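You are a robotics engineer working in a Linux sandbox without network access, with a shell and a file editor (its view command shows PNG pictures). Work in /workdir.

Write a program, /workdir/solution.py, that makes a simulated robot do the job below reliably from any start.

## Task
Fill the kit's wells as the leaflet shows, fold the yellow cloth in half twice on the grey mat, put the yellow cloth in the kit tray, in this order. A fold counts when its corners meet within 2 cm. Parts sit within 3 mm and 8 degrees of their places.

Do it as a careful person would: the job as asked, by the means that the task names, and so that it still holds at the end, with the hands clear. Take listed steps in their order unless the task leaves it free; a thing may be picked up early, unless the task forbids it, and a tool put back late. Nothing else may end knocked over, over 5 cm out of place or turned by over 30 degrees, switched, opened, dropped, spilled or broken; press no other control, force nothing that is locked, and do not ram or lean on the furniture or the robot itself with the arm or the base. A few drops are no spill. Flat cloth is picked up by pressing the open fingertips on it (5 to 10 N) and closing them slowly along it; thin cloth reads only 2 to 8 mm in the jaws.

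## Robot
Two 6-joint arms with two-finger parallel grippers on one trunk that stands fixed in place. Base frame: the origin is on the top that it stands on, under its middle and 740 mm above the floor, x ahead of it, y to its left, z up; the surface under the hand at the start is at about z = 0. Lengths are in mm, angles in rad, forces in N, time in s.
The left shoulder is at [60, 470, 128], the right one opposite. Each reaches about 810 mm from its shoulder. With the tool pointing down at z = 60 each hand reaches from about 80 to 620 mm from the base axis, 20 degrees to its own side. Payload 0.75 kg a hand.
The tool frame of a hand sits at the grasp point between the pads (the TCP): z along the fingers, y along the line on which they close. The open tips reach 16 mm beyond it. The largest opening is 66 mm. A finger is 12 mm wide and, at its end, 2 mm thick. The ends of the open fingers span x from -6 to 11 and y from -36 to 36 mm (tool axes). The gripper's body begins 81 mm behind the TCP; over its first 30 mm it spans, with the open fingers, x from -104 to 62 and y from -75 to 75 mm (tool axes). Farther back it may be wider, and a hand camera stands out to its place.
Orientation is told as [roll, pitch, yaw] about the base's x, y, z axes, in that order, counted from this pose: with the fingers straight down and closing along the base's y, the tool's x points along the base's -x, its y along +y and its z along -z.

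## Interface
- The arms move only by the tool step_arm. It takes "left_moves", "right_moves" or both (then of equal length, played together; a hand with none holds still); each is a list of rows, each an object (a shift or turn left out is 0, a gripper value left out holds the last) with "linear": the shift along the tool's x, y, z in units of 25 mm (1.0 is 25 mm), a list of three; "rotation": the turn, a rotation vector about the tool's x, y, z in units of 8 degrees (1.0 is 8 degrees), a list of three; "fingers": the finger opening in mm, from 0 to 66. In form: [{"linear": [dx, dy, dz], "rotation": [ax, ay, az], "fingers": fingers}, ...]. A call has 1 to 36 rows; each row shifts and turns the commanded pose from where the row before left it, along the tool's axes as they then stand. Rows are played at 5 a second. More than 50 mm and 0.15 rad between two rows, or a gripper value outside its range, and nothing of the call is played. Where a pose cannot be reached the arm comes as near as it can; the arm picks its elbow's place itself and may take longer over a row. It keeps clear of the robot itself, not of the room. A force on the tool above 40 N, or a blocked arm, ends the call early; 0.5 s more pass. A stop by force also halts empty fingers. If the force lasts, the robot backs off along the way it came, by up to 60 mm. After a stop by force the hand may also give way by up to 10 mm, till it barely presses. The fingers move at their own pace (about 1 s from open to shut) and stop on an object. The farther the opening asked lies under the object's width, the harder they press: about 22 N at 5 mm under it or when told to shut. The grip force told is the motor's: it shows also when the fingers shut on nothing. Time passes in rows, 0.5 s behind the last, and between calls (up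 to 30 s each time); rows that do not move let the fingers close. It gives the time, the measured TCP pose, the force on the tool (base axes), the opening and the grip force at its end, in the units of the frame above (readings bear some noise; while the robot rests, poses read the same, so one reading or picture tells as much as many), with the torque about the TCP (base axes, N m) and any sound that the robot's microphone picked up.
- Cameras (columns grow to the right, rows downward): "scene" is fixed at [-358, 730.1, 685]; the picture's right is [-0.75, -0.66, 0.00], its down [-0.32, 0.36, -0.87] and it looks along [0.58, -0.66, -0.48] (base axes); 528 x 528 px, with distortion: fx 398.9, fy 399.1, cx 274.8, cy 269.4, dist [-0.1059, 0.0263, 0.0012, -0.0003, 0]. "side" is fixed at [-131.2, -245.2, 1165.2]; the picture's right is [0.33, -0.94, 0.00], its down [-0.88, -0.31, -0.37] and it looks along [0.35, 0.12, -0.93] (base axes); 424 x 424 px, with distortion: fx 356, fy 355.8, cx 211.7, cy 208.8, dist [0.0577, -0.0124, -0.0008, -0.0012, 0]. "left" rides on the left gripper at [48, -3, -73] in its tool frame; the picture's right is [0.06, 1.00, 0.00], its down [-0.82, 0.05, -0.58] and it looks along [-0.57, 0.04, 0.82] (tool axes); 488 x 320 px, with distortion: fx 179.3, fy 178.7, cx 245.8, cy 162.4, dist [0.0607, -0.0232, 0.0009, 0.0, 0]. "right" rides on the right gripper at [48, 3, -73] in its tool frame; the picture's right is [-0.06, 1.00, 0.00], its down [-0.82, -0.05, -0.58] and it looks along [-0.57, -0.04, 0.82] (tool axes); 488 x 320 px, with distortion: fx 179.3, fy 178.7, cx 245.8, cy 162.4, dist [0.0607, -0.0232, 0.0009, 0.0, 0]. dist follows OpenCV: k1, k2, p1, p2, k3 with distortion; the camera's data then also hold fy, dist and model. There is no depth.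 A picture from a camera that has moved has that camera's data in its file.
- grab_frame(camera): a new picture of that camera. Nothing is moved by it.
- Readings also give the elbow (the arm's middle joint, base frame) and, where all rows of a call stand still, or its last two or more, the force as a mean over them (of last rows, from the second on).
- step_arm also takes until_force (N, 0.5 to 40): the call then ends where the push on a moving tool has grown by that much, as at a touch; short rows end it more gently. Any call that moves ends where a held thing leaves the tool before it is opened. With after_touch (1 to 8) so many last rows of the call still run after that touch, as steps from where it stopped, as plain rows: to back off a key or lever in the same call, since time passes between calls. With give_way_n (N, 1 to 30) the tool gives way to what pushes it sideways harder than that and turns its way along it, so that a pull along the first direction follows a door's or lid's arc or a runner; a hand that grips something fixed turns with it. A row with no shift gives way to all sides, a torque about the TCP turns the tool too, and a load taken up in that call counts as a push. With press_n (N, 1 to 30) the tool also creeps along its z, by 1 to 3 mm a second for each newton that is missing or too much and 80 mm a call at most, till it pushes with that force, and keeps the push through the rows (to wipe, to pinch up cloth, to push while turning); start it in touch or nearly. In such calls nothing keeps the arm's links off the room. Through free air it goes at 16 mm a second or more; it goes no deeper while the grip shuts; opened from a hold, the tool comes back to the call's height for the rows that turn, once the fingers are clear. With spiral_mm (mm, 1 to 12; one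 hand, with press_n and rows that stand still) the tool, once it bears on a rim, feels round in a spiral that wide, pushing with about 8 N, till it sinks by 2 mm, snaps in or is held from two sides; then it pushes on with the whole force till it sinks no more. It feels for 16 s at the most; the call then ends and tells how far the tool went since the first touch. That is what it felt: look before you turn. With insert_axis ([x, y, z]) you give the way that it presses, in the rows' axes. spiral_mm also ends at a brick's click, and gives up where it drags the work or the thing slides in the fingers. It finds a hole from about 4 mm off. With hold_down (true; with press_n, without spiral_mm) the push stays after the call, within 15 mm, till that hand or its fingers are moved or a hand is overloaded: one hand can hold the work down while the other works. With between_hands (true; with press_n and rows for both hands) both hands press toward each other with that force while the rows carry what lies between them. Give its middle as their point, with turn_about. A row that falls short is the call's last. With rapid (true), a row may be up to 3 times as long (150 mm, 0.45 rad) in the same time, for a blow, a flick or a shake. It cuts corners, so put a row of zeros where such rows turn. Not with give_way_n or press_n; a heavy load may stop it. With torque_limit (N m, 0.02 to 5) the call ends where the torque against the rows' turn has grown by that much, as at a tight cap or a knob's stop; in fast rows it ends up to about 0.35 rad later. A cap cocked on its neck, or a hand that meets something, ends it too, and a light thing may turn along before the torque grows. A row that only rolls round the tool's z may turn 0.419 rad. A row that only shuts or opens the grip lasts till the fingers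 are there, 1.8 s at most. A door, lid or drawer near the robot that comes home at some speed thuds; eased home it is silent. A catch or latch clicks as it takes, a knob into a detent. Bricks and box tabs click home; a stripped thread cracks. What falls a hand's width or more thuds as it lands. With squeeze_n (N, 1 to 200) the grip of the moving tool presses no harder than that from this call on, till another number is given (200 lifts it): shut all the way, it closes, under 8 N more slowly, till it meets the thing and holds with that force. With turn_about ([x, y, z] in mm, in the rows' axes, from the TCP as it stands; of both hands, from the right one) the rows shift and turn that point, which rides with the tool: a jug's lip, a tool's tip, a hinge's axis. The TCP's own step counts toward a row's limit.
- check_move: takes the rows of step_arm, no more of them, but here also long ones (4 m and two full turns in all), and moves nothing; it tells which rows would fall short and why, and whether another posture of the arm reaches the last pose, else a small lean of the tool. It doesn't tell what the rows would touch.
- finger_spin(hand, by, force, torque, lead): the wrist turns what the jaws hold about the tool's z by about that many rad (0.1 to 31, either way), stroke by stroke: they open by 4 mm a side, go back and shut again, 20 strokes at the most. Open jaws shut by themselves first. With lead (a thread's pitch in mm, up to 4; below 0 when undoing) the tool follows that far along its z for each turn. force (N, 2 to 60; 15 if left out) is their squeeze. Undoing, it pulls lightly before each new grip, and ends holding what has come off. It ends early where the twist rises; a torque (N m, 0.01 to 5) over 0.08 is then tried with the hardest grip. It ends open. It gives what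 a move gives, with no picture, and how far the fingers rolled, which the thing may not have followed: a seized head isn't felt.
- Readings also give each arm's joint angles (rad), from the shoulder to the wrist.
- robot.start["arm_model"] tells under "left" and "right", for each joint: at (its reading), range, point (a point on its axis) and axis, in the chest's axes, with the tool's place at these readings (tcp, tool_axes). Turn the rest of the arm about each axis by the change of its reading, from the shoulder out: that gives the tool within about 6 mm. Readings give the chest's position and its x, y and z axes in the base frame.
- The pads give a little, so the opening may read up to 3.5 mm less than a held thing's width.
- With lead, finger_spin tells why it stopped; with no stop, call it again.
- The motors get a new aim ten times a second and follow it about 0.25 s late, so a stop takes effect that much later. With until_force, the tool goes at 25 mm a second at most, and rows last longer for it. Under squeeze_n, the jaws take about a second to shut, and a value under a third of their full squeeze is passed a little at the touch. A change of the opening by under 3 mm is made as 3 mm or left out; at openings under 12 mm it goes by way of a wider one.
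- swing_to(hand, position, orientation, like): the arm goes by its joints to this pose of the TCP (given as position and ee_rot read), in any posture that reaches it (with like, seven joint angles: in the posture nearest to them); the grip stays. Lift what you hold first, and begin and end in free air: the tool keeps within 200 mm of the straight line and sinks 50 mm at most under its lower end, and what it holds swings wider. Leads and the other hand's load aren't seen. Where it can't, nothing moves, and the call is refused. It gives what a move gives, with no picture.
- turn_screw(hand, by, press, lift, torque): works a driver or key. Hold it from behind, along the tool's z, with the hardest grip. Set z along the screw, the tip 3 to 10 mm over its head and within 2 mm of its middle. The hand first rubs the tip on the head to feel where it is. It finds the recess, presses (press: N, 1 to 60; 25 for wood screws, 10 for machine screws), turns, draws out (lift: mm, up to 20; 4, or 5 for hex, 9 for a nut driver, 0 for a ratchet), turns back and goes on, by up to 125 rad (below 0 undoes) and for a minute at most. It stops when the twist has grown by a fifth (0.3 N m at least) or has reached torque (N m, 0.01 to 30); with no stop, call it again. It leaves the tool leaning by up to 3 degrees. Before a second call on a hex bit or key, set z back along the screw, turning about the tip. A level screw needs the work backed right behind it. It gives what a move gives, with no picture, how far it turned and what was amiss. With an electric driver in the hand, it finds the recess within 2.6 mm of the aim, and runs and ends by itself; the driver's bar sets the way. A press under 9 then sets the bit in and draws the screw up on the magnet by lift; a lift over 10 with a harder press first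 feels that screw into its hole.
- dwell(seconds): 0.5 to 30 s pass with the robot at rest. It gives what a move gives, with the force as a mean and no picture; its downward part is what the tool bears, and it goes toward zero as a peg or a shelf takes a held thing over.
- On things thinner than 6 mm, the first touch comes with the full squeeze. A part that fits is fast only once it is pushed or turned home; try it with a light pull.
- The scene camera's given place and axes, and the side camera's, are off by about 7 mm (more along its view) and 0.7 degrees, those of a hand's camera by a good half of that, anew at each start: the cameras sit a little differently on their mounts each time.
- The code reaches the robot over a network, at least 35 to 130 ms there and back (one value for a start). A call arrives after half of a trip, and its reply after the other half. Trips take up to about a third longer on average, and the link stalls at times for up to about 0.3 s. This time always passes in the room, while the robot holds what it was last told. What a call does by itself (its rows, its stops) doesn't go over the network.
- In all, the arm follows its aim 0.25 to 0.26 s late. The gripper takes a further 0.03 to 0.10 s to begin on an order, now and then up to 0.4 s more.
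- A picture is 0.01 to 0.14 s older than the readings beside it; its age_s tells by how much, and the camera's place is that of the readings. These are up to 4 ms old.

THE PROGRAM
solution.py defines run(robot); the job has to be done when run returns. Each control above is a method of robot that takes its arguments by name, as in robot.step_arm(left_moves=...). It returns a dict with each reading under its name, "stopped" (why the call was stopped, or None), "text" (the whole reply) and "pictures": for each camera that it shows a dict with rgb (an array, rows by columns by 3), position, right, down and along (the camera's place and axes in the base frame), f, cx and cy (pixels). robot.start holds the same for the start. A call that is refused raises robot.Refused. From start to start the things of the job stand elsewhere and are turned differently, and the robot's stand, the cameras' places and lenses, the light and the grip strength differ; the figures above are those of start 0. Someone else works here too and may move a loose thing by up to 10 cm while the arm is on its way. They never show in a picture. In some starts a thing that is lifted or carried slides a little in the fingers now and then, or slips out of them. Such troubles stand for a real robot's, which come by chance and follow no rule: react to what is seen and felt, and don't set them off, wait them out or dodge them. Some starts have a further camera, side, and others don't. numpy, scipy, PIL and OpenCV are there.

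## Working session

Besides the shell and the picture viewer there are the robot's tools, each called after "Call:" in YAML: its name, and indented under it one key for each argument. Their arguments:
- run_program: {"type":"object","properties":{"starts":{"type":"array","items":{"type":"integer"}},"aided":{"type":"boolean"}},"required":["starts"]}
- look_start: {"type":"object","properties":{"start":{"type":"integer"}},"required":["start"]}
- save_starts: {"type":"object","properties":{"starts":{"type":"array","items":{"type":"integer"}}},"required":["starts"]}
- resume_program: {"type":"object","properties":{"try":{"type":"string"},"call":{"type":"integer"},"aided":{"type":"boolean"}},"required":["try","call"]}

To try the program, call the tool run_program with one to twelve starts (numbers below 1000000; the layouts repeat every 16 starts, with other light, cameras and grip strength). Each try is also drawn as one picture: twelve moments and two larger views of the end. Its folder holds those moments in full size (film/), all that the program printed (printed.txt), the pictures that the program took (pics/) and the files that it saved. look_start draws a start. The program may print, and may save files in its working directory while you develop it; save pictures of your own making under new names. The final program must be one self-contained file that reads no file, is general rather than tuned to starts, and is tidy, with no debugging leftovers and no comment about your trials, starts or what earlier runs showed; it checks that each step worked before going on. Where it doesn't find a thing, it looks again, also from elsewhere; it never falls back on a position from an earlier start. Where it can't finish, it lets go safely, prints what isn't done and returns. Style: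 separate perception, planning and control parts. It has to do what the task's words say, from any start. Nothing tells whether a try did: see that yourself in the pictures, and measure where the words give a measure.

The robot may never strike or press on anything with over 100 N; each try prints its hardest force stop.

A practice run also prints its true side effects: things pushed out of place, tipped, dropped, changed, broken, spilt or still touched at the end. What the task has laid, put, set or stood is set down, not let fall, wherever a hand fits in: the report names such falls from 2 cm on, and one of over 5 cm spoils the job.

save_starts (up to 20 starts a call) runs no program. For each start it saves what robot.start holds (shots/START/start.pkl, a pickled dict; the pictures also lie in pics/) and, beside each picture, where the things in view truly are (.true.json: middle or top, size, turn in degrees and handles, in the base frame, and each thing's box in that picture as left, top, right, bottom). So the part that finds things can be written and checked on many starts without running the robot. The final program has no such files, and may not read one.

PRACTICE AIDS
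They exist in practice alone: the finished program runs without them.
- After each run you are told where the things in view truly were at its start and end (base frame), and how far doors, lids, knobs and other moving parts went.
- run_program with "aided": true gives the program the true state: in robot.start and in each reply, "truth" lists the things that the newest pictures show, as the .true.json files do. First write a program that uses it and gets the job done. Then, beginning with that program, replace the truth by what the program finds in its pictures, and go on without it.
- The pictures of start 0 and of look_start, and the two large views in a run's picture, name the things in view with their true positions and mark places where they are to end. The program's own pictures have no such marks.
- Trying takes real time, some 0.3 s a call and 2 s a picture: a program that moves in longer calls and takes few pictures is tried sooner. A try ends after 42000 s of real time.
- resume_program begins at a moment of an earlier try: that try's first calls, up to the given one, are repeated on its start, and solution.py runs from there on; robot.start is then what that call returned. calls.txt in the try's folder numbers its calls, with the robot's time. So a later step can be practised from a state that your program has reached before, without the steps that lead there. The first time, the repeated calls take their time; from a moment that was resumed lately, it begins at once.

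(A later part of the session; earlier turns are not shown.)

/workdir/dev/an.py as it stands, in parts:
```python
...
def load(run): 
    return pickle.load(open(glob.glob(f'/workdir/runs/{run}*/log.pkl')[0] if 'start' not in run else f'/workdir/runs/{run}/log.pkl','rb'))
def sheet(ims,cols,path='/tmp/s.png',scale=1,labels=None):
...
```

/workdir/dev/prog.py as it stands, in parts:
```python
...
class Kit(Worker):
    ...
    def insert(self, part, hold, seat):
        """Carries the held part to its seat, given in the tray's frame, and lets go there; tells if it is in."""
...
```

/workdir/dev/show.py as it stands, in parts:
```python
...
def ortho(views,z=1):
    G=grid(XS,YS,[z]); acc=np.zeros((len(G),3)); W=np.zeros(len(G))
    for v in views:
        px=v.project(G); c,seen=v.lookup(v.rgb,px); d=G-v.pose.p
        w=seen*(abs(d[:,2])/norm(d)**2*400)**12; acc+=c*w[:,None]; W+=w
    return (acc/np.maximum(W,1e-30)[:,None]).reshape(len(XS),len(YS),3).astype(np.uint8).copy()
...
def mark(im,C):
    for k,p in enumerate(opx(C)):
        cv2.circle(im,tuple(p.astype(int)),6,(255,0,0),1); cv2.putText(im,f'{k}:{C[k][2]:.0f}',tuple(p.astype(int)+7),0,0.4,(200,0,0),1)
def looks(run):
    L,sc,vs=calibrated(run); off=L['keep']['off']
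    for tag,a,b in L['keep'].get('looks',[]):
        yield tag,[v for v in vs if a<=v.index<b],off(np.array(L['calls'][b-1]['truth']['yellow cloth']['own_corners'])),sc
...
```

```bash
cd /workdir && cat src/20_parts.py src/80_job.py src/82_kit.py; cat runs/020_start20/log.txt | cut -c1-260
```

```text
@dataclass(eq=False)
class Part:
    """A round part of the kit and its well.

    The profile runs from the foot up: height, radius, and the colour of the band below that height.
    The mark is the colour by which the part is found.
    """
    name: str
    well_y: float
    well_radius: float
    grip_height: float
    mark: str
    profile: list

    def __post_init__(self):
        self.heights, self.radii = np.array([ring[:2] for ring in self.profile], float).T
        self.height, self.radius = self.heights[-1], self.radii.max()
        self.well = Pose([WELLS_X, self.well_y, TRAY_FLOOR])

    def radius_at(self, z):
        return np.interp(z, self.heights, self.radii, left=0, right=0)

    def colour_at(self, z):
        return self.profile[np.clip(np.searchsorted(self.heights, z), 1, len(self.profile) - 1)][2]

    def rings(self, heights, spokes=12, beyond=0.0):
        """Points round the part at these heights, on its surface or so far beyond it."""
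        z, angle = grid(heights, np.arange(spokes) * 2 * np.pi / spokes).T
        return (self.radius_at(z)[:, None] + beyond) * heading(angle) + z[:, None] * Z

    def is_clear(self, points, eye, reaches, room):
        """Whether the line from each point toward the eye stays that much outside the part at these reaches."""
        line = points[:, None] + unit(eye - points)[:, None] * reaches[:, None]
        inside = (line[..., 2] > 0) & (line[..., 2] < self.height)
        return ~(inside & (norm(line[..., :2]) < self.radius_at(line[..., 2]) + room)).any(1)


# In the order of the leaflet's steps.
PARTS = [
    Part("swab tube", -57.6, 13.73, 62, "purple",
         [(0, 12.1, "pale"), (1, 13.1, "pale"), (71.7, 13.1, "pale"), (83.5, 13.1, "purple")]),
    Part("air blower", -9.6, 19.85, 38, "black",
         [(0, 16.1, "black"), (3.5, 17, "black"), (7.5, 17.9, "black"), (12.3, 18.7, "black"), (18, 19.1, "black"),
          (23.6, 19.2, "black"), (29.3, 18.8, "black"), (35, 18, "black"), (40.7, 16.6, "black"), (45.4, 15, "black"),
          (50.2, 12.7, "black"), (54, 10.1, "black"), (57.8, 6.1, "black"), (65.5, 6.1, "steel"), (69.5, 3, "steel"),
          (97.3, 1.5, "steel")]),
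    Part("dust brush", -99.4, 11.16, 41, "red",
         [(0, 9, "red"), (1, 10, "red"), (37.6, 10, "red"), (50.4, 9.5, "steel"), (69, 11.7, "black")]),
    Part("spray bottle", 98.6, 17.28, 52, "green",
         [(0, 15.6, "pale"), (1, 16.6, "pale"), (65.3, 16.6, "pale"), (76.7, 10.5, "pale"), (99.5, 10.5, "green")]),
    Part("putty jar", 45.4, 22.95, 37, "orange",
         [(0, 21, "rust"), (1, 22, "rust"), (8.6, 22, "rust"), (30, 22, "pale"), (44.7, 22, "orange")]),
]


# ======================================================================================
# The job
# ======================================================================================

# Poses from which the hands look the table over, high above all on it: x, y, z, yaw and pitch in degrees.
SURVEY = [{"left": (270, 300, 300, -30, 10), "right": (230, -270, 300, 0, 15)},
          {"left": (340, 330, 240, 10, 20), "right": (330, -400, 250, -10, 20)},
          {"left": (290, 260, 190, -50, -10), "right": (330, -330, 200, 55, 10)},
          {"left": (240, 230, 260, -90, 5), "right": (230, -290, 165, 90, 5)},
          {"left": (250, 240, 170, -150, 10), "right": (250, -170, 165, 115, 15)},
          {"left": (290, 200, 190, -115, -15), "right": (270, -100, 230, 60, 10)},
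          {"left": (280, 70, 170, -95, -10), "right": (230, -230, 165, 30, 15)},
          {"left": (170, 70, 200, -60, -5), "right": (190, -300, 190, -15, -15)}]


def survey(driver):
    """Looks the table over with both hands and calibrates them; gives the scene and the views."""
    for name in driver.hands:
        driver.synchronise(name)
    driver.move({name: Pose(at_height(hand.pose.p - 30 * X, max(hand.pose.p[2], 280)), hand.pose.R) for name, hand in driver.hands.items()},
                gaps=dict.fromkeys(driver.hands, FULL_GAP))
    views, mounts = [], {name: [] for name in driver.hands}
    for stop in SURVEY:
        driver.move({name: tool_pose(spot[:3], spot[3] * DEG, spot[4] * DEG) for name, spot in stop.items()}, rest=1)
        for name in stop:
            views.append(driver.look(name))
            mounts[name].append(driver.hands[name].read.inverse() * views[-1].read_pose)
    for name, arm in driver.arms.items():
        arm.mount = Pose(np.mean([m.p for m in mounts[name]], 0), Rotation.from_matrix([m.R for m in mounts[name]]).mean().as_matrix())
    for view in views:
        arm = driver.arms[view.hand]
        view.joints = arm.read_joints(view.read_pose * arm.mount.inverse())
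    scene, miss = calibrate(driver.arms, views)
    return scene, views, miss


# ======================================================================================
# The job: filling the wells
# ======================================================================================

class Kit(Worker):
    """Puts the parts into their wells with the right hand."""

    def __init__(self, driver, scene):
        super().__init__(driver, scene, "right")

    def fill(self, part):
        for _ in range(6):
            grasp, seat = plan_transfer(self.hand.arm, self.scene, part)
            hold = self.pick(part, grasp)
            if hold and self.insert(part, hold, self.scene.tray.inverse() * seat):
                return
            self.find_again(part)
        raise Unfinished(f"the {part.name} is not in its well")

    def find_again(self, part):
        """Looks for a part near where it was, then all over the table."""
        self.load = np.zeros((0, 3))
        last = self.scene.parts.pop(part).p
        self.move(Pose(at_height(self.hand.goal.p, max(self.hand.goal.p[2], 140)), self.hand.goal.R), speed=120)
        views = []
        for spots in ([last], SEARCH_SPOTS[:2], SEARCH_SPOTS[2:]):
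            views += self.look_round(spots, FULL_GAP)
            pose = search_part(views, part, self.scene)
            LOG("again", part.name, pose and pose.p)
            if pose:
                self.scene.parts[part] = pose
                return
        raise Unfinished(f"the {part.name} can't be found")

    def aim_at(self, part, grasp):
        """Looks at the part, and gives the grasp moved to where it stands; None if it is gone."""
        pose = fit_resting_part([self.driver.look("right")], part, self.scene.parts[part])
        if pose is None:
            return None
        shift, self.scene.parts[part] = pose.p - self.scene.parts[part].p, pose
        LOG("aim", part.name, shift)
        return grasp.shifted(shift)

    def pick(self, part, grasp):
        """Grasps a standing part; gives its pose in the tool frame, or None."""
        self.travel(grasp.shifted((part.height - part.grip_height + 20) * Z), open_gap(part))
        grasp = self.aim_at(part, grasp)
        if grasp is None:
            return None
        self.driver.settle({"right": grasp.shifted((self.hand.goal.p[2] - grasp.p[2]) * Z)}, tolerance=2.5)
        if self.move(grasp, speed=70):
            return None
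        grasp = self.aim_at(part, grasp)
        if grasp is None:
            return None
        self.driver.settle({"right": grasp}, tolerance=1.1)
        hold = self.hand.pose.inverse() * placed(*self.scene.parts[part].p[:2], grasp.facing)
        self.driver.grip({"right": 0})
        LOG("gripped", self.hand.gap, hold(part.grip_height * Z))
        if abs(self.hand.gap + 3 - 2 * part.radius_at(part.grip_height)) > 9:
            self.driver.grip({"right": open_gap(part)})
            return None
        return hold.shifted(-hold(part.grip_height * Z)[1] * Y)

    def insert(self, part, hold, seat):
        """Carries the held part to its seat, given in the tray's frame, and lets go there; tells if it is in."""
        driver, scene, hand = self.driver, self.scene, self.hand
        above = seat.shifted((FOAM_TOP + 13 - TRAY_FLOOR) * Z)
        lookout = above.shifted(-66 * X * (part.mark == "black"))
        self.load = hold(part.rings(np.linspace(0, part.height, 6)))
        route = lowest_route(hand.arm, scene, hand.goal.shifted(8 * Z), scene.tray * above * hold.inverse(),
                             np.r_[hand_points(hand.gap), self.load], 10, [part])
        self.move(route[0], speed=60) or self.move(route[1:] + [scene.tray * lookout * hold.inverse()], speed=130)
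        for attempt in range(8):
            scene.parts[part] = hand.pose * hold
            hold = hand.gap > 1.5 and self.line_up(part, hold, above)
            if not hold:
                return False
            self.lower(scene.tray * seat * hold.inverse())
            foot = (scene.tray * seat).inverse()((hand.pose * hold).p)
            LOG("down", foot, hand.force, hand.gap)
            if foot[2] < 6:
                break
            self.move([scene.tray * pose * hold.inverse() for pose in (above, lookout)], speed=40)
        else:
            raise Unfinished("jam")
        driver.grip({"right": release_gap(part)})
        self.load = np.zeros((0, 3))
        scene.parts[part] = scene.tray * seat
        self.move(hand.goal.shifted((part.height - part.grip_height + 22) * Z), speed=100)
        return True

    def line_up(self, part, hold, above):
        """Measures the held part and the tray, and sets the part's foot over its well; gives how it is held."""
        view = self.driver.look("right")
        seen = fit_held_part(view, part, self.hand.pose, hold)
        if seen is None:
            return None
        LOG("held", seen.p - hold.p, rotation_vector(seen.R @ hold.R.T) / DEG, self.hand.gap)
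        hold = seen
        for other, pose in {**self.scene.parts, part: self.hand.pose * hold}.items():
            view.hide(pose(other.rings(other.heights)))
        tray = fit_tray(view, self.scene.tray)
        if tray is None:
            raise Unfinished("no tray")
        LOG("tray", tray.p - self.scene.tray.p)
        self.scene.tray = tray
        goal = tray * above * hold.inverse()
        if norm(goal.p - self.hand.pose.p) > 4:
            self.move(goal, speed=70)
        self.driver.settle({"right": goal}, hold.p, 1.2, 2)
        LOG("lined", self.hand.pose(hold.p) - goal(hold.p))
        return hold

    def lower(self, seated):
        """Lowers the held part into its well, in steps that are each aimed anew till it is at the rim."""
        rim = FOAM_TOP - TRAY_FLOOR
        for height in (rim + 8, rim + 4):
            self.hand.accept()
            self.move(seated.shifted(height * Z), speed=20)
            LOG("step", self.hand.pose(TIP) - seated(TIP))
        self.hand.accept()
        self.move([seated.shifted((rim + 1) * Z), seated.shifted(-6 * Z)], speed=22, until_force=5)
[12 360s] LOOK heap 4 [[376, 329, 7], [85, 308, 11], [112, 13, 1], [394, 57, 1]] [273, 285, 292, 296, 399, 411] 0.98 13.0 | seen 94 [291, 291, 280, 276] 10
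[12 360s] box [242.  174.4   0. ] [1.  0.1 0. ] 148.38235772663415 148.29130608772837 [241.8 176.9   5. ]
[12 360s] fold1 {'right': -9, 'left': -13} {'right': [0, 0, -100], 'left': [-2, 24, -97]}
[21 384s] STOP stopped in row 8 (right hand): the held thing left the tool; the commanded pose is now the measured one
[22 390s] pinched right 1.5 [-0.5  8.   1.3] [-0.3  1.3 10.2] 2.4
[24 395s] STOP stopped in row 9 (left hand): the held thing left the tool; the commanded pose is now the measured one
[25 396s] pinched left 3.5 [ 2.8 -3.2  3.4] [-4.   2.9 10.7] 2.2
[27 396s] fold1 pinch [[356, 339, 3], [102, 313, 9], [125, 17, 1], [381, 50, 1]] [[233, 299, 3], [254, 55, 1]] [2.2, 2.4]
[30 399s] fold1 hang [[252, 312, 16], [214, 303, 15], [264, 28, 27], [270, 44, 36]] [[232, 300, 149], [254, 48, 155]] [2.2, 2.4]
[33 404s] fold1 land [[141, 228, 1], [137, 226, 12], [139, -70, 6], [152, -59, 10]] [[268, 203, 11], [267, -43, 17]] [2.4, 2.4]
[44 421s] LOOK fold1 4 [[140, 227, 1], [135, 226, 11], [139, -70, 5], [151, -60, 10]] [11, 16, 286, 287, 296, 297] 0.49 25.0 | seen 46 [142, 293, 142, 287] 15
[44 421s] RESULT1 [11, 16, 286, 287, 296, 297]
[44 421s] box [204.1  79.1   0. ] [-0.  1.  0.] 149.46523636571948 75.40230185281685
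[44 421s] fold2 {'right': -16, 'left': -32} {'right': [-12, 0, -99], 'left': [-36, 0, -93]}
[53 446s] pinched right 3.2 [-1.9  7.   2.1] [ 1.2  0.3 10. ] 5.1
[55 453s] pinched left 3.6 [ 0.1 -0.5  3.5] [ 3.3 -1.5 10.7] 3.0
[57 453s] fold2 pinch [[140, 216, 1], [136, 216, 12], [121, -46, 4], [135, -40, 9]] [[262, 79, 3], [145, 85, 2]] [3.0, 5.1]
[60 456s] fold2 hang [[141, 90, 7], [134, 109, 14], [134, 66, 5], [148, 68, 12]] [[261, 79, 145], [146, 79, 139]] [3.0, 5.1]
[63 461s] fold2 land [[138, -40, 3], [125, -22, 1], [133, -51, 10], [154, -40, 15]] [[262, 84, 6], [147, 84, 7]] [3.0, 5.1]
[74 478s] LOOK fold2 4 [[134, -25, 1], [122, -10, 1], [126, -29, 11], [149, -21, 15]] [13, 19, 21, 22, 25, 32] 0.25 29.0 | seen 24 [141, 145, 146, 140] 6
[74 478s] RESULT2 [13, 19, 21, 22, 25, 32]
[74 478s] box [198.4  39.3   0. ] [0. 1. 0.] 76.86070542392017 74.7765302036354
[74 478s] stow {'right': -11} {'right': [12, 0, -99]}
[82 496s] pinched right 4.1 [ -1.8 -13.9   3.4] [ 2.4 11.7  8.3] 4.6
[83 496s] stow pinch [[120, -14, 1], [110, 3, 1], [101, 1, 1], [133, -15, 14]] [[296, 403, 213], [198, 86, 3]] [65.9, 4.6]
[85 499s] stow hang [[140, 109, 42], [142, 129, 53], [102, 93, 87], [143, 88, 50]] [[296, 403, 213], [201, 98, 167]] [65.9, 4.1]
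[87 506s] stow land [[37, -307, 16], [43, -273, 5], [-2, -267, 5], [43, -303, 27]] [[296, 403, 213], [91, -183, 19]] [65.9, 3.8]
[97 517s] LOOK stow 4 [[39, -304, 20], [44, -272, 5], [-2, -253, 5], [45, -298, 30]] [13, 36, 36, 50, 67, 70] 0.25 44.0 | seen 24 [155, 112, 142, 107] 34
[97 517s] RESULT3 [13, 36, 36, 50, 67, 70] [[-88, -82, 20], [-83, -50, 5], [-129, -31, 5], [-82, -76, 30]]
[97 517s] real 760
```

```bash
cd /workdir && cat dev/orth.py dev/snaps.py dev/calls.py dev/logs.sh dev/outl.py dev/an.py; cat exps/019_bench.py
```

```text
import sys; sys.path.insert(0,'/workdir/dev')
from an import *
def top(views,mid,half,cell,z=4):
    ax=np.arange(half,-half,-cell); G=grid(mid[0]+ax,mid[1]+ax,[z]); acc=np.zeros((len(G),3)); W=np.zeros(len(G))
    for v in views:
        px=v.project(G); c,seen=v.lookup(v.rgb,px); d=G-v.pose.p
        w=seen*(abs(d[:,2])/norm(d)**2*400)**30; acc+=c*w[:,None]; W+=w
    return (acc/np.maximum(W,1e-60)[:,None]).reshape(len(ax),len(ax),3).astype(np.uint8).copy()
def tops(run,pat,half=175,cell=1.0):
    L,sc,vs=calibrated(run); off=L['keep']['off']
    for tag,a,b in L['keep'].get('looks',[]):
        if __import__('re').search(pat,tag):
            t=L['calls'][b-1]['truth']['yellow cloth']; C=off(np.array(t['own_corners'])); mid=off(np.array(t['centre']))
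            im=top([v for v in vs if a<=v.index<b],mid,half,cell)
            for k,c in enumerate(C):
                p=((mid+half-c)[[1,0]]/cell).astype(int); cv2.circle(im,tuple(p),3,(255,0,0),1); cv2.putText(im,f'{k}:{c[2]:.0f}',tuple(p+[5,5]),0,0.36,(200,0,0),1)
            yield im,f"{run[9:]} {tag} {b} {t['lies_open']} t{t['top_z']:.0f}"
if __name__=='__main__':
    r=[x for run in sys.argv[5:] for x in tops(run,sys.argv[1],float(sys.argv[3]),float(sys.argv[4]))]
    sheet([x[0] for x in r],int(sys.argv[2]),labels=[x[1] for x in r])
import sys; sys.path.insert(0,'/workdir/dev')
from an import *
# usage: snaps.py pattern cols RUN...
ims=[];lab=[]
for run in sys.argv[3:]:
    L=load(run)
    for tag,a,b in sorted(L['keep'].get('snaps',[])+L['keep'].get('looks',[]),key=lambda t:t[1]):
        if __import__('re').search(sys.argv[1],tag):
            for c in L['calls'][a:b]:
                if c['name']=='grab_frame' and c['kw']['camera'] in('left','right'):
                    ims.append(np.asarray(c['reply']['pictures'][c['kw']['camera']]['rgb'])[:260,50:440]); lab.append(f"{run[9:]} {tag} {c['kw']['camera'][0]}")
sheet(ims,int(sys.argv[2]),labels=lab)
import sys; sys.path.insert(0,'/workdir/dev')
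from an import *
L=load(sys.argv[1]); hand=sys.argv[2]; a,b=map(float,sys.argv[3:5]); arm=L['keep']['arms'][hand]
for i,c in enumerate(L['calls']):
    r=c['reply']
    if a<=c['time']<=b and hand+'_position' in r and (hand+'_moves' in c['kw'] or c['name']!='step_arm'):
        e=r[hand+'_ee_rot']; p=arm.true_pose(arm.read_joints(tool_pose(r[hand+'_position'],e[2],e[1],e[0])))
        rows=c['kw'].get(hand+'_moves',[]); s=np.sum([x.get('linear',[0,0,0]) for x in rows],0)*25
        print(i,round(c['time'],1),c['name'][:4],len(rows),s,[k for k in c['kw'] if 'moves' not in k][:1],'tip',p(TIP),'f',np.array(r[hand+'_wrist_force']),r[hand+'_finger_gap'],(r.get('stopped') or '')[15:70])
#!/bin/bash
# usage: logs.sh RUN [tail]
for d in /workdir/runs/$1_start*; do echo "== ${d##*/}"; grep -v '^ \|Traceback\|^$' $d/log.txt | cut -c1-${3:-170} | tail -n ${2:-100}; done
import sys; sys.path.insert(0,'/workdir/dev')
from show import *
def draw(vs,C,sc,o=None):
    im=ortho(vs); o=o or Outline(vs,sc,np.array([220,170,0]),360,2)
    dots(im,opx(o.points[::3]),(0,0,255),r=.6); dots(im,opx(o.points[~o.sure]),(255,0,255),r=1); mark(im,C)
    for c in o.corners():
        p=opx(c.tip)[0].astype(int); cv2.circle(im,tuple(p),2,(0,120,0),-1)
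        if c.merit>.05: cv2.putText(im,f'{c.merit*100:.0f}',tuple(p+[-20,-4]),0,0.42,(0,70,0),1)
    return im,o
if __name__=='__main__':
    ims=[];lab=[]
    for run in sys.argv[3:]:
        for tag,vs,C,sc in looks(run):
            if __import__('re').search(sys.argv[1],tag):
                im,o=draw(vs,C,sc); ims.append(im); lab.append(f'{run[9:]} {tag} {o.area/900:.0f}%')
    sheet(ims,int(sys.argv[2]),labels=lab)
import sys,pickle,glob
sys.path.insert(0,'/workdir/dev')
import numpy as np, cv2
from prog import *
import prog as P
np.set_printoptions(precision=1,suppress=True,linewidth=200)
def load(run): 
    return pickle.load(open(glob.glob(f'/workdir/runs/{run}*/log.pkl')[0] if 'start' not in run else f'/workdir/runs/{run}/log.pkl','rb'))
def sheet(ims,cols,path='/tmp/s.png',scale=1,labels=None):
    ims=[np.clip(i,0,255).astype(np.uint8) for i in ims]
    ims=[np.dstack([i]*3) if i.ndim==2 else i for i in ims]
    if scale!=1: ims=[cv2.resize(i,None,fx=scale,fy=scale,interpolation=cv2.INTER_CUBIC if scale>1 else cv2.INTER_AREA) for i in ims]
    h=max(i.shape[0] for i in ims); w=max(i.shape[1] for i in ims); rows=-(-len(ims)//cols)
    S=np.zeros((rows*h,cols*w,3),np.uint8)
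    for k,i in enumerate(ims):
        i=i.copy()
        if labels: cv2.putText(i,str(labels[k]),(3,14),0,0.45,(255,0,255),1)
        S[k//cols*h:k//cols*h+i.shape[0],k%cols*w:k%cols*w+i.shape[1]]=i
    cv2.imwrite(path,S[...,::-1])
def dots(im,px,col=(255,0,0),s=1,r=1):
    for p in np.reshape(px,(-1,2)):
        if abs(p).max()<5000: cv2.circle(im,tuple(int(round(v*16)) for v in ((p+.5)*s-.5)),int(r*16),col,-1,cv2.LINE_AA,4)
def big(v,s): return cv2.resize(np.clip(v.rgb,0,255).astype(np.uint8),None,fx=s,fy=s,interpolation=cv2.INTER_CUBIC)
def grabs(L,cam=None):
    return [(i,c) for i,c in enumerate(L['calls']) if c['name']=='grab_frame' and (cam is None or c['kw']['camera']==cam)]
def rebuild(L,upto=None):
    """driver + hand views from a log"""
    class R: start=L['calls'][0]['reply']
    d=Driver(R()); views=[]; mounts={'left':[],'right':[]}
    for i,c in enumerate(L['calls'][:upto]):
        if c['name']=='grab_frame':
            cam=c['kw']['camera']; v=View(c['reply']['pictures'][cam]); v.index=i; v.truth=c['truth']
            if cam in d.hands:
                h=d.hands[cam]; v.hand=cam; v.gap=h.gap; mounts[cam].append(h.read.inverse()*v.read_pose); views.append(v)
        elif 'left_position' in c['reply']: d.take(c['reply'])
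    for n,a in d.arms.items():
        if mounts[n]: a.mount=Pose(np.mean([m.p for m in mounts[n]],0),Rotation.from_matrix([m.R for m in mounts[n]]).mean().as_matrix())
    for v in views: a=d.arms[v.hand]; v.joints=a.read_joints(v.read_pose*a.mount.inverse())
    return d,views
def calibrated(run):
    """log, scene, all hand views with calibrated poses"""
    L=load(run); d,views=rebuild(L); arms=L['keep']['arms']
    for v in views:
        a=arms[v.hand]; v.joints=a.read_joints(v.read_pose*a.mount.inverse()); v.pose=a.true_pose(v.joints)*a.true_mount(); v.hide_fingers(a.true_mount())
    return L,L['keep']['scene'],views
import sys; sys.path.insert(0,'/workdir/dev')
from cl import *
PV=dict(A=(0,6,1,28,9),B=(5,6,1,28,9),C=(9,6,1,28,9),D=(15,6,1,28,9),E=(5,10,1,28,9),F=(5,6,0,28,7),G=(4,6,1,30,5),H=(5,6,1,36,9))
def pose_for(point,inner,side,pitch,out):
    yaw=bearing(side*inner)-np.pi/2
    return tool_pose(point,yaw,pitch,side*out)*Pose(-TIP)
def grounded(pose,gap,z): return pose.shifted((z-pose(hand_points(gap))[:,2].min())*Z)
def ok(arm,scene,pose,gap):
    q=arm.joints(pose); return arm.margin(q)>.08 and arm.margin(arm.joints(pose.shifted(90*Z)))>.05 and room_for(scene,arm.surface(q,hand_points(gap))[None])[0]>5
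def close(d,name,side,press,k,film):
    h=d.hands[name]; push={"press_n":press,"insert_axis":(-Z@h.pose.R).tolist()}
    d.play({name:[h.aim]*3},**push); h.accept(); start,g0=h.goal,h.gap; y=side*start.R[:,1]; info=dict(z0=h.pose(TIP)[2],f0=h.force[2],roll=np.degrees(np.arcsin(side*h.pose.R[2,1])),p0=h.pose)
    at=lambda g: start.shifted((g0-g)/2*(k*y*[1,1,0]-max(y[2],0)*Z))
    if film: d.look(name)
    for end in ([19,14,9,0] if film else [0]):
        for _ in range(4):
            n=2+int((h.gap-end)/4.5) if not film else 2+int((h.gap-end)/6); op=np.r_[np.linspace(h.gap,end,n)[1:],end]
            if not d.play({name:[h.arm.joints(at(g)) for g in op]},{name:op},**push): break
        if film and end: d.look(name)
    info.update(z1=h.pose(TIP)[2],f1=h.force[2],p1=h.pose); return info
def body(r):
    rng=np.random.default_rng(START)
    d=Driver(r); scene,views,miss=survey(d)
    tc=r.truth['kit tray']['centre']; r.off=scene.tray*placed(tc[0],tc[1],0).inverse()
    r.keep.update(arms=d.arms,scene=scene,off=r.off,bench=[]); hooks(r,d)
    for part in PARTS: scene.parts[part]=search_part(views,part,scene) or Pose(r.off(at_height(r.truth[part.name]['centre'],0)))
    c=Cloth(d,scene,views); name='left'; h=d.hands[name]; arm=h.arm
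    def C(k): return r.off(r.corners())[k]
    def see(k):
        v=d.look(name); o=Outline([v],scene,C(k),80,1); cn=o.corner_near(at_height(C(k),0),45)
        return cn,o,len(r.calls)-1
    def good(k,cn): return cn and cn.merit>.45 and C(k)[2]<6 and norm((cn.tip-C(k))[:2])<8
    def hover(k):
        p=at_height(C(k),0); out=unit((p-r.off(at_height(r.truth['yellow cloth']['centre'],0)))*[1,1,0])
        for yaw in bearing(out)+np.array([180,135,225,90,270,0])*DEG:
            pose=tool_pose(at_height(p,105),yaw)
            if ok(arm,scene,pose,28): d.swing(scene,name,pose,28); return True
    def wipe(k,cn):
        out=unit((C(k)-r.off(at_height(r.truth['yellow cloth']['centre'],0)))*[1,1,0]) if cn is None or cn.merit<.2 else -cn.inward
        for side in (1,-1):
            a,b=[grounded(pose_for(at_height(C(k),0)+s*out,-out,side,0,0),0,4.5) for s in (-28,50)]
            if ok(arm,scene,a,2) and ok(arm,scene,b,2):
                d.swing(scene,name,a.shifted(50*Z),0); d.move({name:a},speed=80); d.settle({name:a},tolerance=.5,tries=2); h.accept(); d.move({name:b},speed=60); z=h.pose(TIP)[2]
                d.move({name:b.shifted(70*Z-40*out)},gaps={name:28}); return z
    k=3; n=0; dragged=0; bad=set(); cn=None
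    errs=0
    while r.time<380 and errs<6:
        try:
          if cn is None or not good(k,cn):
              cn=None
              if hover(k):
                  cn,o,i0=see(k)
                  for w in range(2):
                      if good(k,cn) or n==0 and k!=3 or cn is None or k in bad or C(k)[2]>30: break
                      before=C(k); m0=cn.merit; z=wipe(k,cn)
                      if z is None: break
                      cn,o,i1=see(k); r.say('WIPE',k,ints(before),round(m0,2),'->',ints(C(k)),cn and round(cn.merit,2),round(z,1)); r.keep['bench'].append(dict(kind='wipe',i0=i0,i1=i1,k=k)); i0=i1
              if not good(k,cn):
                  bad.add(k); cn=None; rest_=[j for j in range(4) if j not in bad and C(j)[2]<8]
                  if rest_: k=rest_[0]
                  else:
                      try: c.look(c.square.p,150); c.drag()
                      except Unfinished as e: r.say(e); break
                      d.look('scene'); bad=set(); k=3
                  continue
          v=rng.choice(list('ABBCCDDEEFGH')); roll,press,mode,gap,over=PV[v]; rel=int(rng.choice([0,1,1,2,2,3]))
          opts=[]
          for edge,side,pitch in itertools.product((0,1),(1,-1),(0,-12,12,-24,24)):
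              P_.gap,P_.overhang=gap,over
              st=pinch_stop(cn,edge) if v!='G' else Stop(cn.tip+(gap/2-over)*cn.inward,cn.inward)
              a=grounded(pose_for(st.point,st.inner,side,pitch*DEG,roll*DEG),gap,.1)
              g=st.point+gap/2*st.inner-10*st.inner
              land=grounded(pose_for(g,st.inner,side,pitch*DEG,35*DEG*(rel==2)),2,[12,4,6,4][rel])
              if ok(arm,scene,a,gap) and ok(arm,scene,land.shifted(-25*st.inner),14): opts.append((rng.random()-abs(pitch)/40-.3*abs(arm.joints(a)[5]-h.joints[5]),edge,side,pitch,st,a,land))
          P_.gap,P_.overhang=28,9
          if not opts: bad.add(k); cn=None; k=(k+1)%4; continue
          _,edge,side,pitch,st,a,land=max(opts,key=lambda o:o[0])
          d.swing(scene,name,a.shifted(40*Z),gap); above={name:a.shifted(22*Z)}
          d.move(above,speed=120); d.settle(above,tolerance=2,tries=2); h.accept(); d.move({name:a.shifted(6*Z)},speed=50)
          i1=len(r.calls); before=C(k); info=close(d,name,side,press,mode,n<2); g1=h.gap; d.look(name); i2=len(r.calls)-1; mid=C(k); g2=0
          if g1>.7:
              d.move({name:[h.goal.shifted(30*Z-5*st.inner),land.shifted(15*Z),land]},speed=70); d.settle({name:land},tolerance=.6,tries=1); g2=h.gap; zl=h.pose(TIP)[2]; h.accept()
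              if rel==0: d.slide_fingers({name:side},30)
              elif rel==3: d.slide_fingers({name:side},30); d.move({name:h.goal.shifted(-24*st.inner)},speed=50)
              else: d.grip({name:12}); d.move({name:h.goal.shifted(-26*st.inner)},speed=50)
          else: zl=0; d.slide_fingers({name:side},20)
          up=h.goal.shifted(30*Z); d.move({name:[up,a.shifted(85*Z)]},gaps={name:[h.gap]*3+[28]})
          old=cn; cn,o,i3=see(k); n+=1
          rec=dict(kind='pinch',v=v,rel=rel,k=k,edge=edge,side=side,pitch=pitch,g1=g1,g2=g2,i0=i0,i1=i1,i2=i2,i3=i3,zl=zl,before=before,mid=mid,after=C(k),inner=st.inner,m0=old.merit,m1=cn.merit if cn else 0,good=bool(good(k,cn)),tip=old.tip,film=n<3,**info); r.keep['bench'].append(rec); i0=i3
          r.say('P',v,k,pitch,'roll %.1f z %.1f %.1f f %.0f %.0f'%(info['roll'],info['z0'],info['z1'],info['f0'],info['f1']),g1,g2,'R',rel,'%.1f'%zl,ints(C(k)),round(rec['m1'],2))
          if n==9 and not dragged:
              dragged=1
              for _ in range(2):
                  try: c.look(c.square.p,150); c.drag()
                  except Unfinished as e: r.say(e)
                  d.look('scene')
                  if r.truth['yellow cloth']['lies_open']>.55: break
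              cn=None; bad=set(); k=int(rng.choice([0,2,3]))
        except Unfinished as e:
          r.say('ERR',e); errs+=1; d.move({name:h.goal.shifted(80*Z)},gaps={name:28}); cn=None; k=(k+1)%4
run=harnessed(body)
```

```bash
cd /workdir && ls runs | tr '\n' ' ' | cut -c1-1500; python3 - <<'E'
import json,glob,numpy as np
for s in range(16):
    f=glob.glob(f'shots/{s}/pics/*scene*.true.json')+glob.glob(f'shots/{s}/*scene*.true.json')
    t=json.load(open(f[0]))
    t=t if isinstance(t,list) else t.get('things',t)
    for x in t:
        if x['name']=='yellow cloth': print(s,np.round(x['own_corners']).astype(int).tolist(),x['lies_open'],x['top_z'])
print([x for x in t if x['name']=='yellow cloth'])
E
python3 dev/orth.py heap 6 175 1.5 $(ls runs | grep 018_) 
```

```text
003_start1 004_start1 004_start2 004_start3 004_start5 004_start6 004_start9 005_start1 005_start2 005_start3 006_start11 006_start6 007_start13 007_start2 007_start6 007_start8 007_start9 008_start2 009_start13 009_start2 009_start6 009_start8 010_start0 010_start1 010_start3 010_start4 010_start6 010_start8 011_start0 011_start10 011_start12 011_start3 011_start4 011_start5 011_start7 011_start9 012_start0 012_start1 012_start10 012_start11 012_start2 012_start3 012_start4 012_start5 012_start6 012_start7 012_start8 012_start9 013_start16 013_start17 013_start18 013_start19 013_start20 013_start21 013_start22 013_start23 013_start24 014_start20 015_start20 016_start20 017_start20 018_start32 018_start33 018_start34 018_start35 018_start36 018_start37 018_start38 018_start39 018_start40 018_start41 018_start42 018_start43 019_start32 019_start33 019_start34 019_start35 019_start36 019_start37 019_start38 019_start39 019_start40 019_start41 019_start42 019_start43 020_start20 
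0 [[64, 159, 2], [108, 85, 1], [104, -70, 18], [218, 158, 1]] 0.34 63.0
1 [[88, 152, 15], [149, 95, 1], [111, 55, 19], [198, 194, 2]] 0.26 57.0
2 [[141, 137, 5], [207, 84, 1], [187, 32, 9], [271, 189, 1]] 0.26 63.0
3 [[152, 150, 5], [220, 94, 1], [197, 60, 22], [280, 206, 1]] 0.24 63.0
4 [[68, 150, 6], [132, 86, 1], [170, -30, 27], [228, 200, 1]] 0.31 57.0
5 [[167, 145, 7], [204, 58, 1], [152, 38, 1], [315, 104, 1]] 0.23 61.0
6 [[151, 126, 6], [201, 50, 1], [159, 36, 39], [279, 141, 1]] 0.26 64.0
7 [[154, 202, 27], [191, 116, 1], [152, 33, 15], [283, 182, 1]] 0.31 62.0
8 [[96, 117, 1], [166, 70, 1], [130, 17, 16], [233, 173, 1]] 0.26 63.0
9 [[131, 180, 4], [184, 104, 1], [154, 90, 33], [279, 196, 1]] 0.25 59.0
10 [[79, 157, 14], [120, 85, 1], [68, 62, 7], [245, 115, 1]] 0.23 64.0
11 [[81, 98, 5], [137, 35, 1], [122, 3, 45], [184, 134, 1]] 0.23 61.0
12 [[45, 178, 4], [105, 121, 1], [67, 81, 35], [168, 216, 1]] 0.27 59.0
13 [[102, 128, 1], [162, 65, 1], [119, 28, 29], [228, 160, 1]] 0.26 59.0
14 [[45, 128, 8], [110, 61, 1], [87, 5, 12], [231, 154, 1]] 0.3 64.0
15 [[72, 122, 11], [151, 91, 1], [164, 44, 38], [205, 194, 1]] 0.26 65.0
[{'name': 'yellow cloth', 'centre': [165.0, 88.0, 22.0], 'corners': [[272.0, 69.0, 11.0], [205.0, 194.0, 1.0], [74.0, 136.0, 12.0], [183.0, 5.0, 1.0]], 'top_z': 65.0, 'own_corners': [[72.0, 122.0, 11.0], [151.0, 91.0, 1.0], [164.0, 44.0, 38.0], [205.0, 194.0, 1.0]], 'lies_open': 0.26, 'box': [235, 315, 295, 366]}]
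```

View /tmp/s.png

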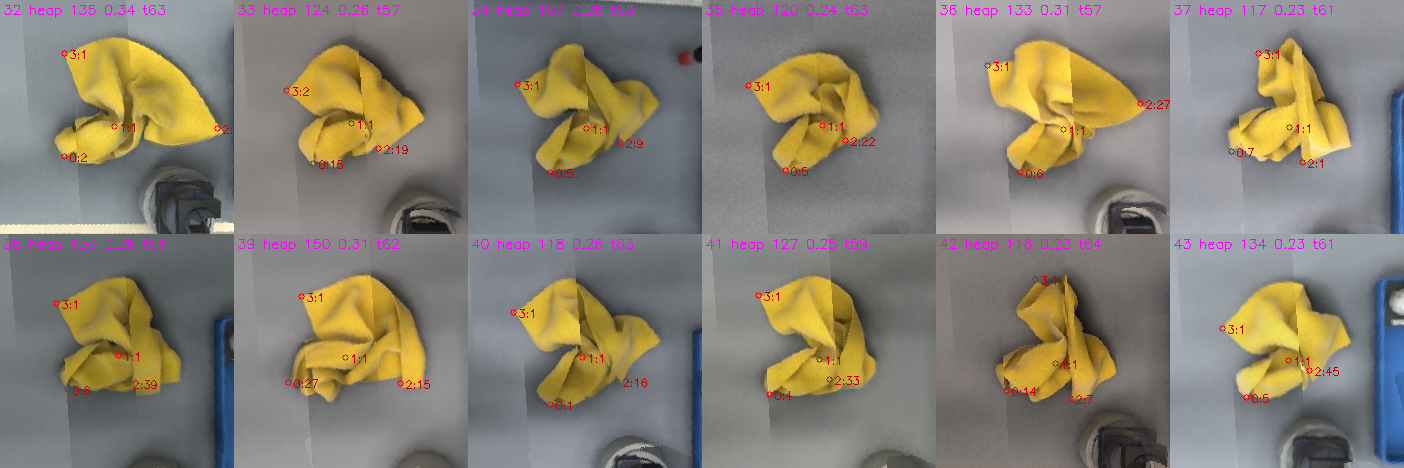

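```bash
cd /workdir && cat dev/show.py && python3 - <<'E'
import sys; sys.path.insert(0,'dev')
from show import *
ims=[];lab=[]
for s in range(32,44):
    ls=[l for l in looks(f'018_start{s}')]
    if len(ls)>1:
        tag,vs,C,sc=ls[1]; im=ortho(vs); mark(im,C); ims.append(im); lab.append(f'{s} {tag}')
sheet(ims,4,labels=lab)
E
```

```text
import sys; sys.path.insert(0,'/workdir/dev')
from an import *
XS=np.arange(520,-60,-1.5); YS=np.arange(460,-140,-1.5)
def ortho(views,z=1):
    G=grid(XS,YS,[z]); acc=np.zeros((len(G),3)); W=np.zeros(len(G))
    for v in views:
        px=v.project(G); c,seen=v.lookup(v.rgb,px); d=G-v.pose.p
        w=seen*(abs(d[:,2])/norm(d)**2*400)**12; acc+=c*w[:,None]; W+=w
    return (acc/np.maximum(W,1e-30)[:,None]).reshape(len(XS),len(YS),3).astype(np.uint8).copy()
def opx(p): p=np.atleast_2d(p); return np.c_[(YS[0]-p[:,1])/1.5,(XS[0]-p[:,0])/1.5]
def mark(im,C):
    for k,p in enumerate(opx(C)):
        cv2.circle(im,tuple(p.astype(int)),6,(255,0,0),1); cv2.putText(im,f'{k}:{C[k][2]:.0f}',tuple(p.astype(int)+7),0,0.4,(200,0,0),1)
def looks(run):
    L,sc,vs=calibrated(run); off=L['keep']['off']
    for tag,a,b in L['keep'].get('looks',[]):
        yield tag,[v for v in vs if a<=v.index<b],off(np.array(L['calls'][b-1]['truth']['yellow cloth']['own_corners'])),sc
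if __name__=='__main__':
    ims=[];lab=[]
    for run in sys.argv[3:]:
        for tag,vs,C,sc in looks(run):
            if tag in sys.argv[1].split(','):
                im=ortho(vs[-1:]+vs[-2:-1]+vs[:-2]); mark(im,C); ims.append(im); lab.append(run[9:]+' '+tag)
    sheet(ims,int(sys.argv[2]),labels=lab)
def why(arms,scene,st,tag='',every=False):
    sw=plan_sweeps(arms,scene,st); print(tag,{n:round(s.merit) for n,s in sw.items()})
    for n in sw:
        for i,(s,p) in enumerate(zip(st[n],sw[n].poses)):
            e=arms[n].margin(arms[n].joints(p)); r=room_for(scene,sw[n].surfaces[i]); b=room_beside(sw[OTHER[n]].surfaces[i],sw[n].surfaces[i][None])[0] if len(sw)>1 else 16
            if every or e<.05 or r<3 or (b<3 and min(x.merit for x in sw.values())<-500 and max(x.merit for x in sw.values())<-500):
                S=sw[n].surfaces[i]; w=S[room_for(scene,S[:,None]).argmin()]
                print('   ',n,i,s.point.astype(int),'lean',(-p.R[:2,2]*100).astype(int),'cam',(p.R[:2,0]*100).astype(int),'ease %.2f room %.0f beside %.0f'%(e,r,b),w.astype(int) if r<16 else '')
    return sw
def edge_at(T,inside):
    T=np.array(T,float); held=edge_frame(T,np.array(inside,float)); x,y=held.R[:,0],held.R[:,1]
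    E=[np.array([y,x]),np.array([x,-y])]
    if np.linalg.det(held.R)>0: E=[e[::-1] for e in E]
    held,pin=pinches_at({n:Corner(t,e) for n,t,e in zip(('right','left'),T,E)},np.array(inside,float))
    return held,{n:grip_of(x) for n,x in pin.items()},pin
```

View /tmp/s.png

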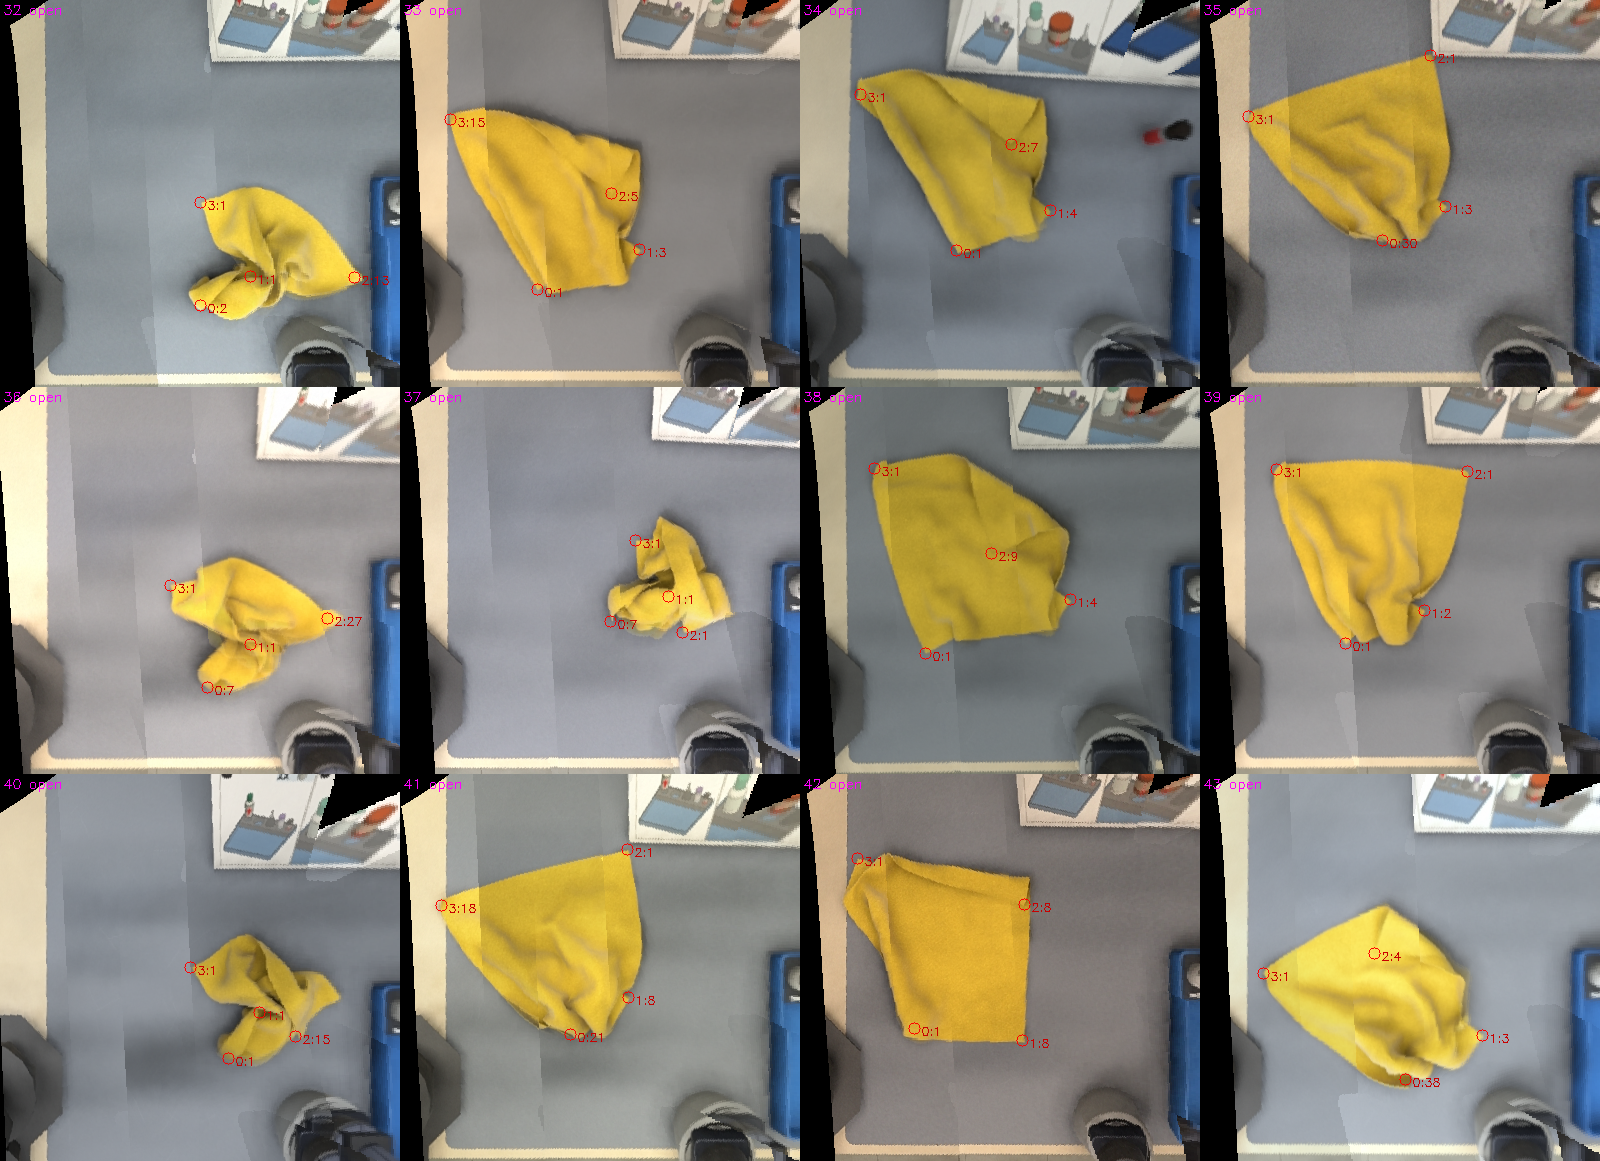

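```bash
cd /workdir && python3 dev/calls.py 020_start20 right 375 392 | cut -c1-170; echo; python3 dev/calls.py 020_start20 right 432 448 | cut -c1-170; echo;  python3 dev/calls.py 020_start20 left 432 455 | cut -c1-170; python3 - <<'E'
import sys; sys.path.insert(0,'dev')
from an import *
L=load('020_start20'); a=L['keep']['arms']['right']; print(a.upper,a.fore,a.hand,a.limits)
for i in (52,53): print(L['calls'][i]['reply']['text'][:900]); print()
E
```

```text
17 375.4 step 1 [ 1.7 -7.5 -9.2] [] tip [256.3  44.1  20.3] f [ 5.3 10.6 -0.8] 44.0 
18 376.6 step 3 [-7.5  6.5 -9. ] [] tip [256.   46.9  26.1] f [ 0.9 -1.6 -3.5] 44.0 
19 377.8 step 3 [ 5.7  2.  30.6] [] tip [253.4  46.4  10.1] f [0.8 1.8 2.2] 44.0 
20 379.2 step 4 [ 0. -0.  0.] ['press_n'] tip [252.8  47.1   1.5] f [1.2 0.7 3.9] 44.0 
21 383.8 step 11 [-0. -0. -0.] ['press_n'] tip [249.   51.1   1.3] f [1.5 2.5 2.1] 6.2 8 (right hand): the held thing left the tool; the comma
22 389.8 step 3 [  1.3  -6.3 -15.5] ['press_n'] tip [253.6  54.7   1.3] f [-0.3  1.3 10.2] 2.4 

48 434.6 step 4 [12.6  1.7 68.6] [] tip [146.5  82.1  40.2] f [0.9 1.1 2.1] 44.0 
49 436.2 step 5 [ 8.1  3.7 12.8] [] tip [148.1  76.2  21.5] f [ -2.7 -11.5  -0.6] 44.0 
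50 437.4 step 3 [ -8.7  -4.7 -13.1] [] tip [148.3  77.4  23.7] f [ 0.8 -1.8 -3. ] 44.0 
51 438.6 step 3 [ 2.8  1.9 24.4] [] tip [147.1  82.3  15.5] f [0.8 0.5 2.8] 44.0 
52 440.0 step 4 [-0.  0. -0.] ['press_n'] tip [146.8  81.6   3.2] f [0.8 1.9 2.7] 44.0 
53 446.4 step 11 [-0. -0. -0.] ['press_n'] tip [144.8  85.5   2.1] f [ 1.2  0.3 10. ] 5.1 

47 433.2 step 11 [-153.8 -225.8  155.9] [] tip [264.   75.1  95.6] f [-5.1  8.1 -0.7] 43.7 
48 434.6 step 4 [-24.2   5.1  64.5] [] tip [264.3  76.   31.2] f [ 1.4 -0.8  2.4] 43.7 
49 436.2 step 5 [-1.2  4.9  4.1] [] tip [261.4  78.5  26.2] f [ 0.8 -1.6  2.2] 43.7 
51 438.6 step 3 [-4.1  0.2 14.4] [] tip [261.2  79.5  11.9] f [ 0.1 -0.4  3.3] 43.7 
54 447.8 step 4 [-0.  0. -0.] ['press_n'] tip [262.   79.2   3.6] f [ 2.2 -2.1 10.6] 43.7 
55 453.2 step 11 [-0.  0.  0.] ['press_n'] tip [261.6  79.2   3.5] f [ 3.3 -1.5 10.7] 3.0 
305.92100287492525 300.0040833055443 199.73517466885997 [[-3.1  3.1]
 [-1.8  1.2]
 [ 0.   3.1]
 [-3.1  3.1]
 [-1.8  2.2]
 [-3.1  3.1]]
time: 440.0
left_position: [268.3, 80.1, 28.4]
left_ee_rot: [-0.028, 0.398, 0.007]
left_wrist_force: [0.9, -1.0, 2.7]
left_mean force: [0.5, -0.63, 2.93]
left_wrist_torque: [0.09, 0.08, 0.04]
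left_finger_gap: 43.7
left_gripper_force: 0.1
left_joint angles: [0.93, 0.567, 0.0, 1.475, 0.346, 1.335, 0.82]
left_elbow: [186.0, 300.0, 349.0]
right_position: [145.6, 78.9, 24.4]
right_ee_rot: [-0.013, -0.183, 3.04]
right_wrist_force: [0.8, 1.9, 2.7]
right_mean force: [0.35, 1.15, 2.77]
right_wrist_torque: [-0.13, -0.04, -0.08]
right_finger_gap: 44.0
right_gripper_force: 0.2
right_joint angles: [1.351, 0.84, 0.0, 0.944, 0.187, 1.372, -1.728]
right_elbow: [117.1, -212.9, 284.1]
right joints allow a turn about the tool's z of: [4.712, -1.222]
chest position: [0.1, -0.1, 127.9]
chest axes: [[1.0, 0.0, 0.0], [0.0, 1.0, 0.0], [0.0, 0.0, 1.0]]
stops so far: 1, the hardest at 46 N

time: 446.4
left_position: [268.3, 80.5, 26.9]
left_ee_rot: [-0.028, 0.398, 0.002]
left_wrist_force: [0.1, -1.1, 2.4]
left_mean force: [0.43, -0.87, 2.05]
left_wrist_torque: [0.06, 0.11, 0.07]
left_finger_gap: 43.7
left_gripper_force: 0.2
left_joint angles: [0.93, 0.569, 0.0, 1.478, 0.346, 1.33, 0.815]
left_elbow: [186.0, 300.0, 349.0]
right_position: [143.8, 82.4, 23.3]
right_ee_rot: [-0.033, -0.183, 3.051]
right_wrist_force: [1.2, 0.3, 10.0]
right_mean force: [0.67, 1.34, 8.67]
right_wrist_torque: [-0.18, -0.09, -0.1]
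right_finger_gap: 5.1
right_gripper_force: 24.1
right_joint angles: [1.354, 0.836, 0.0, 0.953, 0.19, 1.346, -1.735]
right_elbow: [115.9, -213.0, 285.1]
right joints allow a turn about the tool's z of: [4.712, -1.222]
chest position: [0.1, -0.1, 127.9]
chest axes: [[1.0, 0.0, 0.0], [0.0, 1.0, 0.0], [0.0, 0.0, 1.0]]
stops so far: 1, the hardest at 46 N
```

```bash
cd /workdir && python3 dev/orth.py 'fold|stow' 3 175 0.8 020_start20 && cp /tmp/s.png /tmp/a.png && python3 dev/snaps.py 'hang|land|pinch' 4 020_start20 && python3 -c "
import cv2,numpy as np
a=cv2.imread('/tmp/a.png');b=cv2.imread('/tmp/s.png');w=max(a.shape[1],b.shape[1])
cv2.imwrite('/tmp/s.png',np.vstack([np.pad(x,((0,0),(0,w-x.shape[1]),(0,0))) for x in (a,b)]))"
```

```text
(no output)
```

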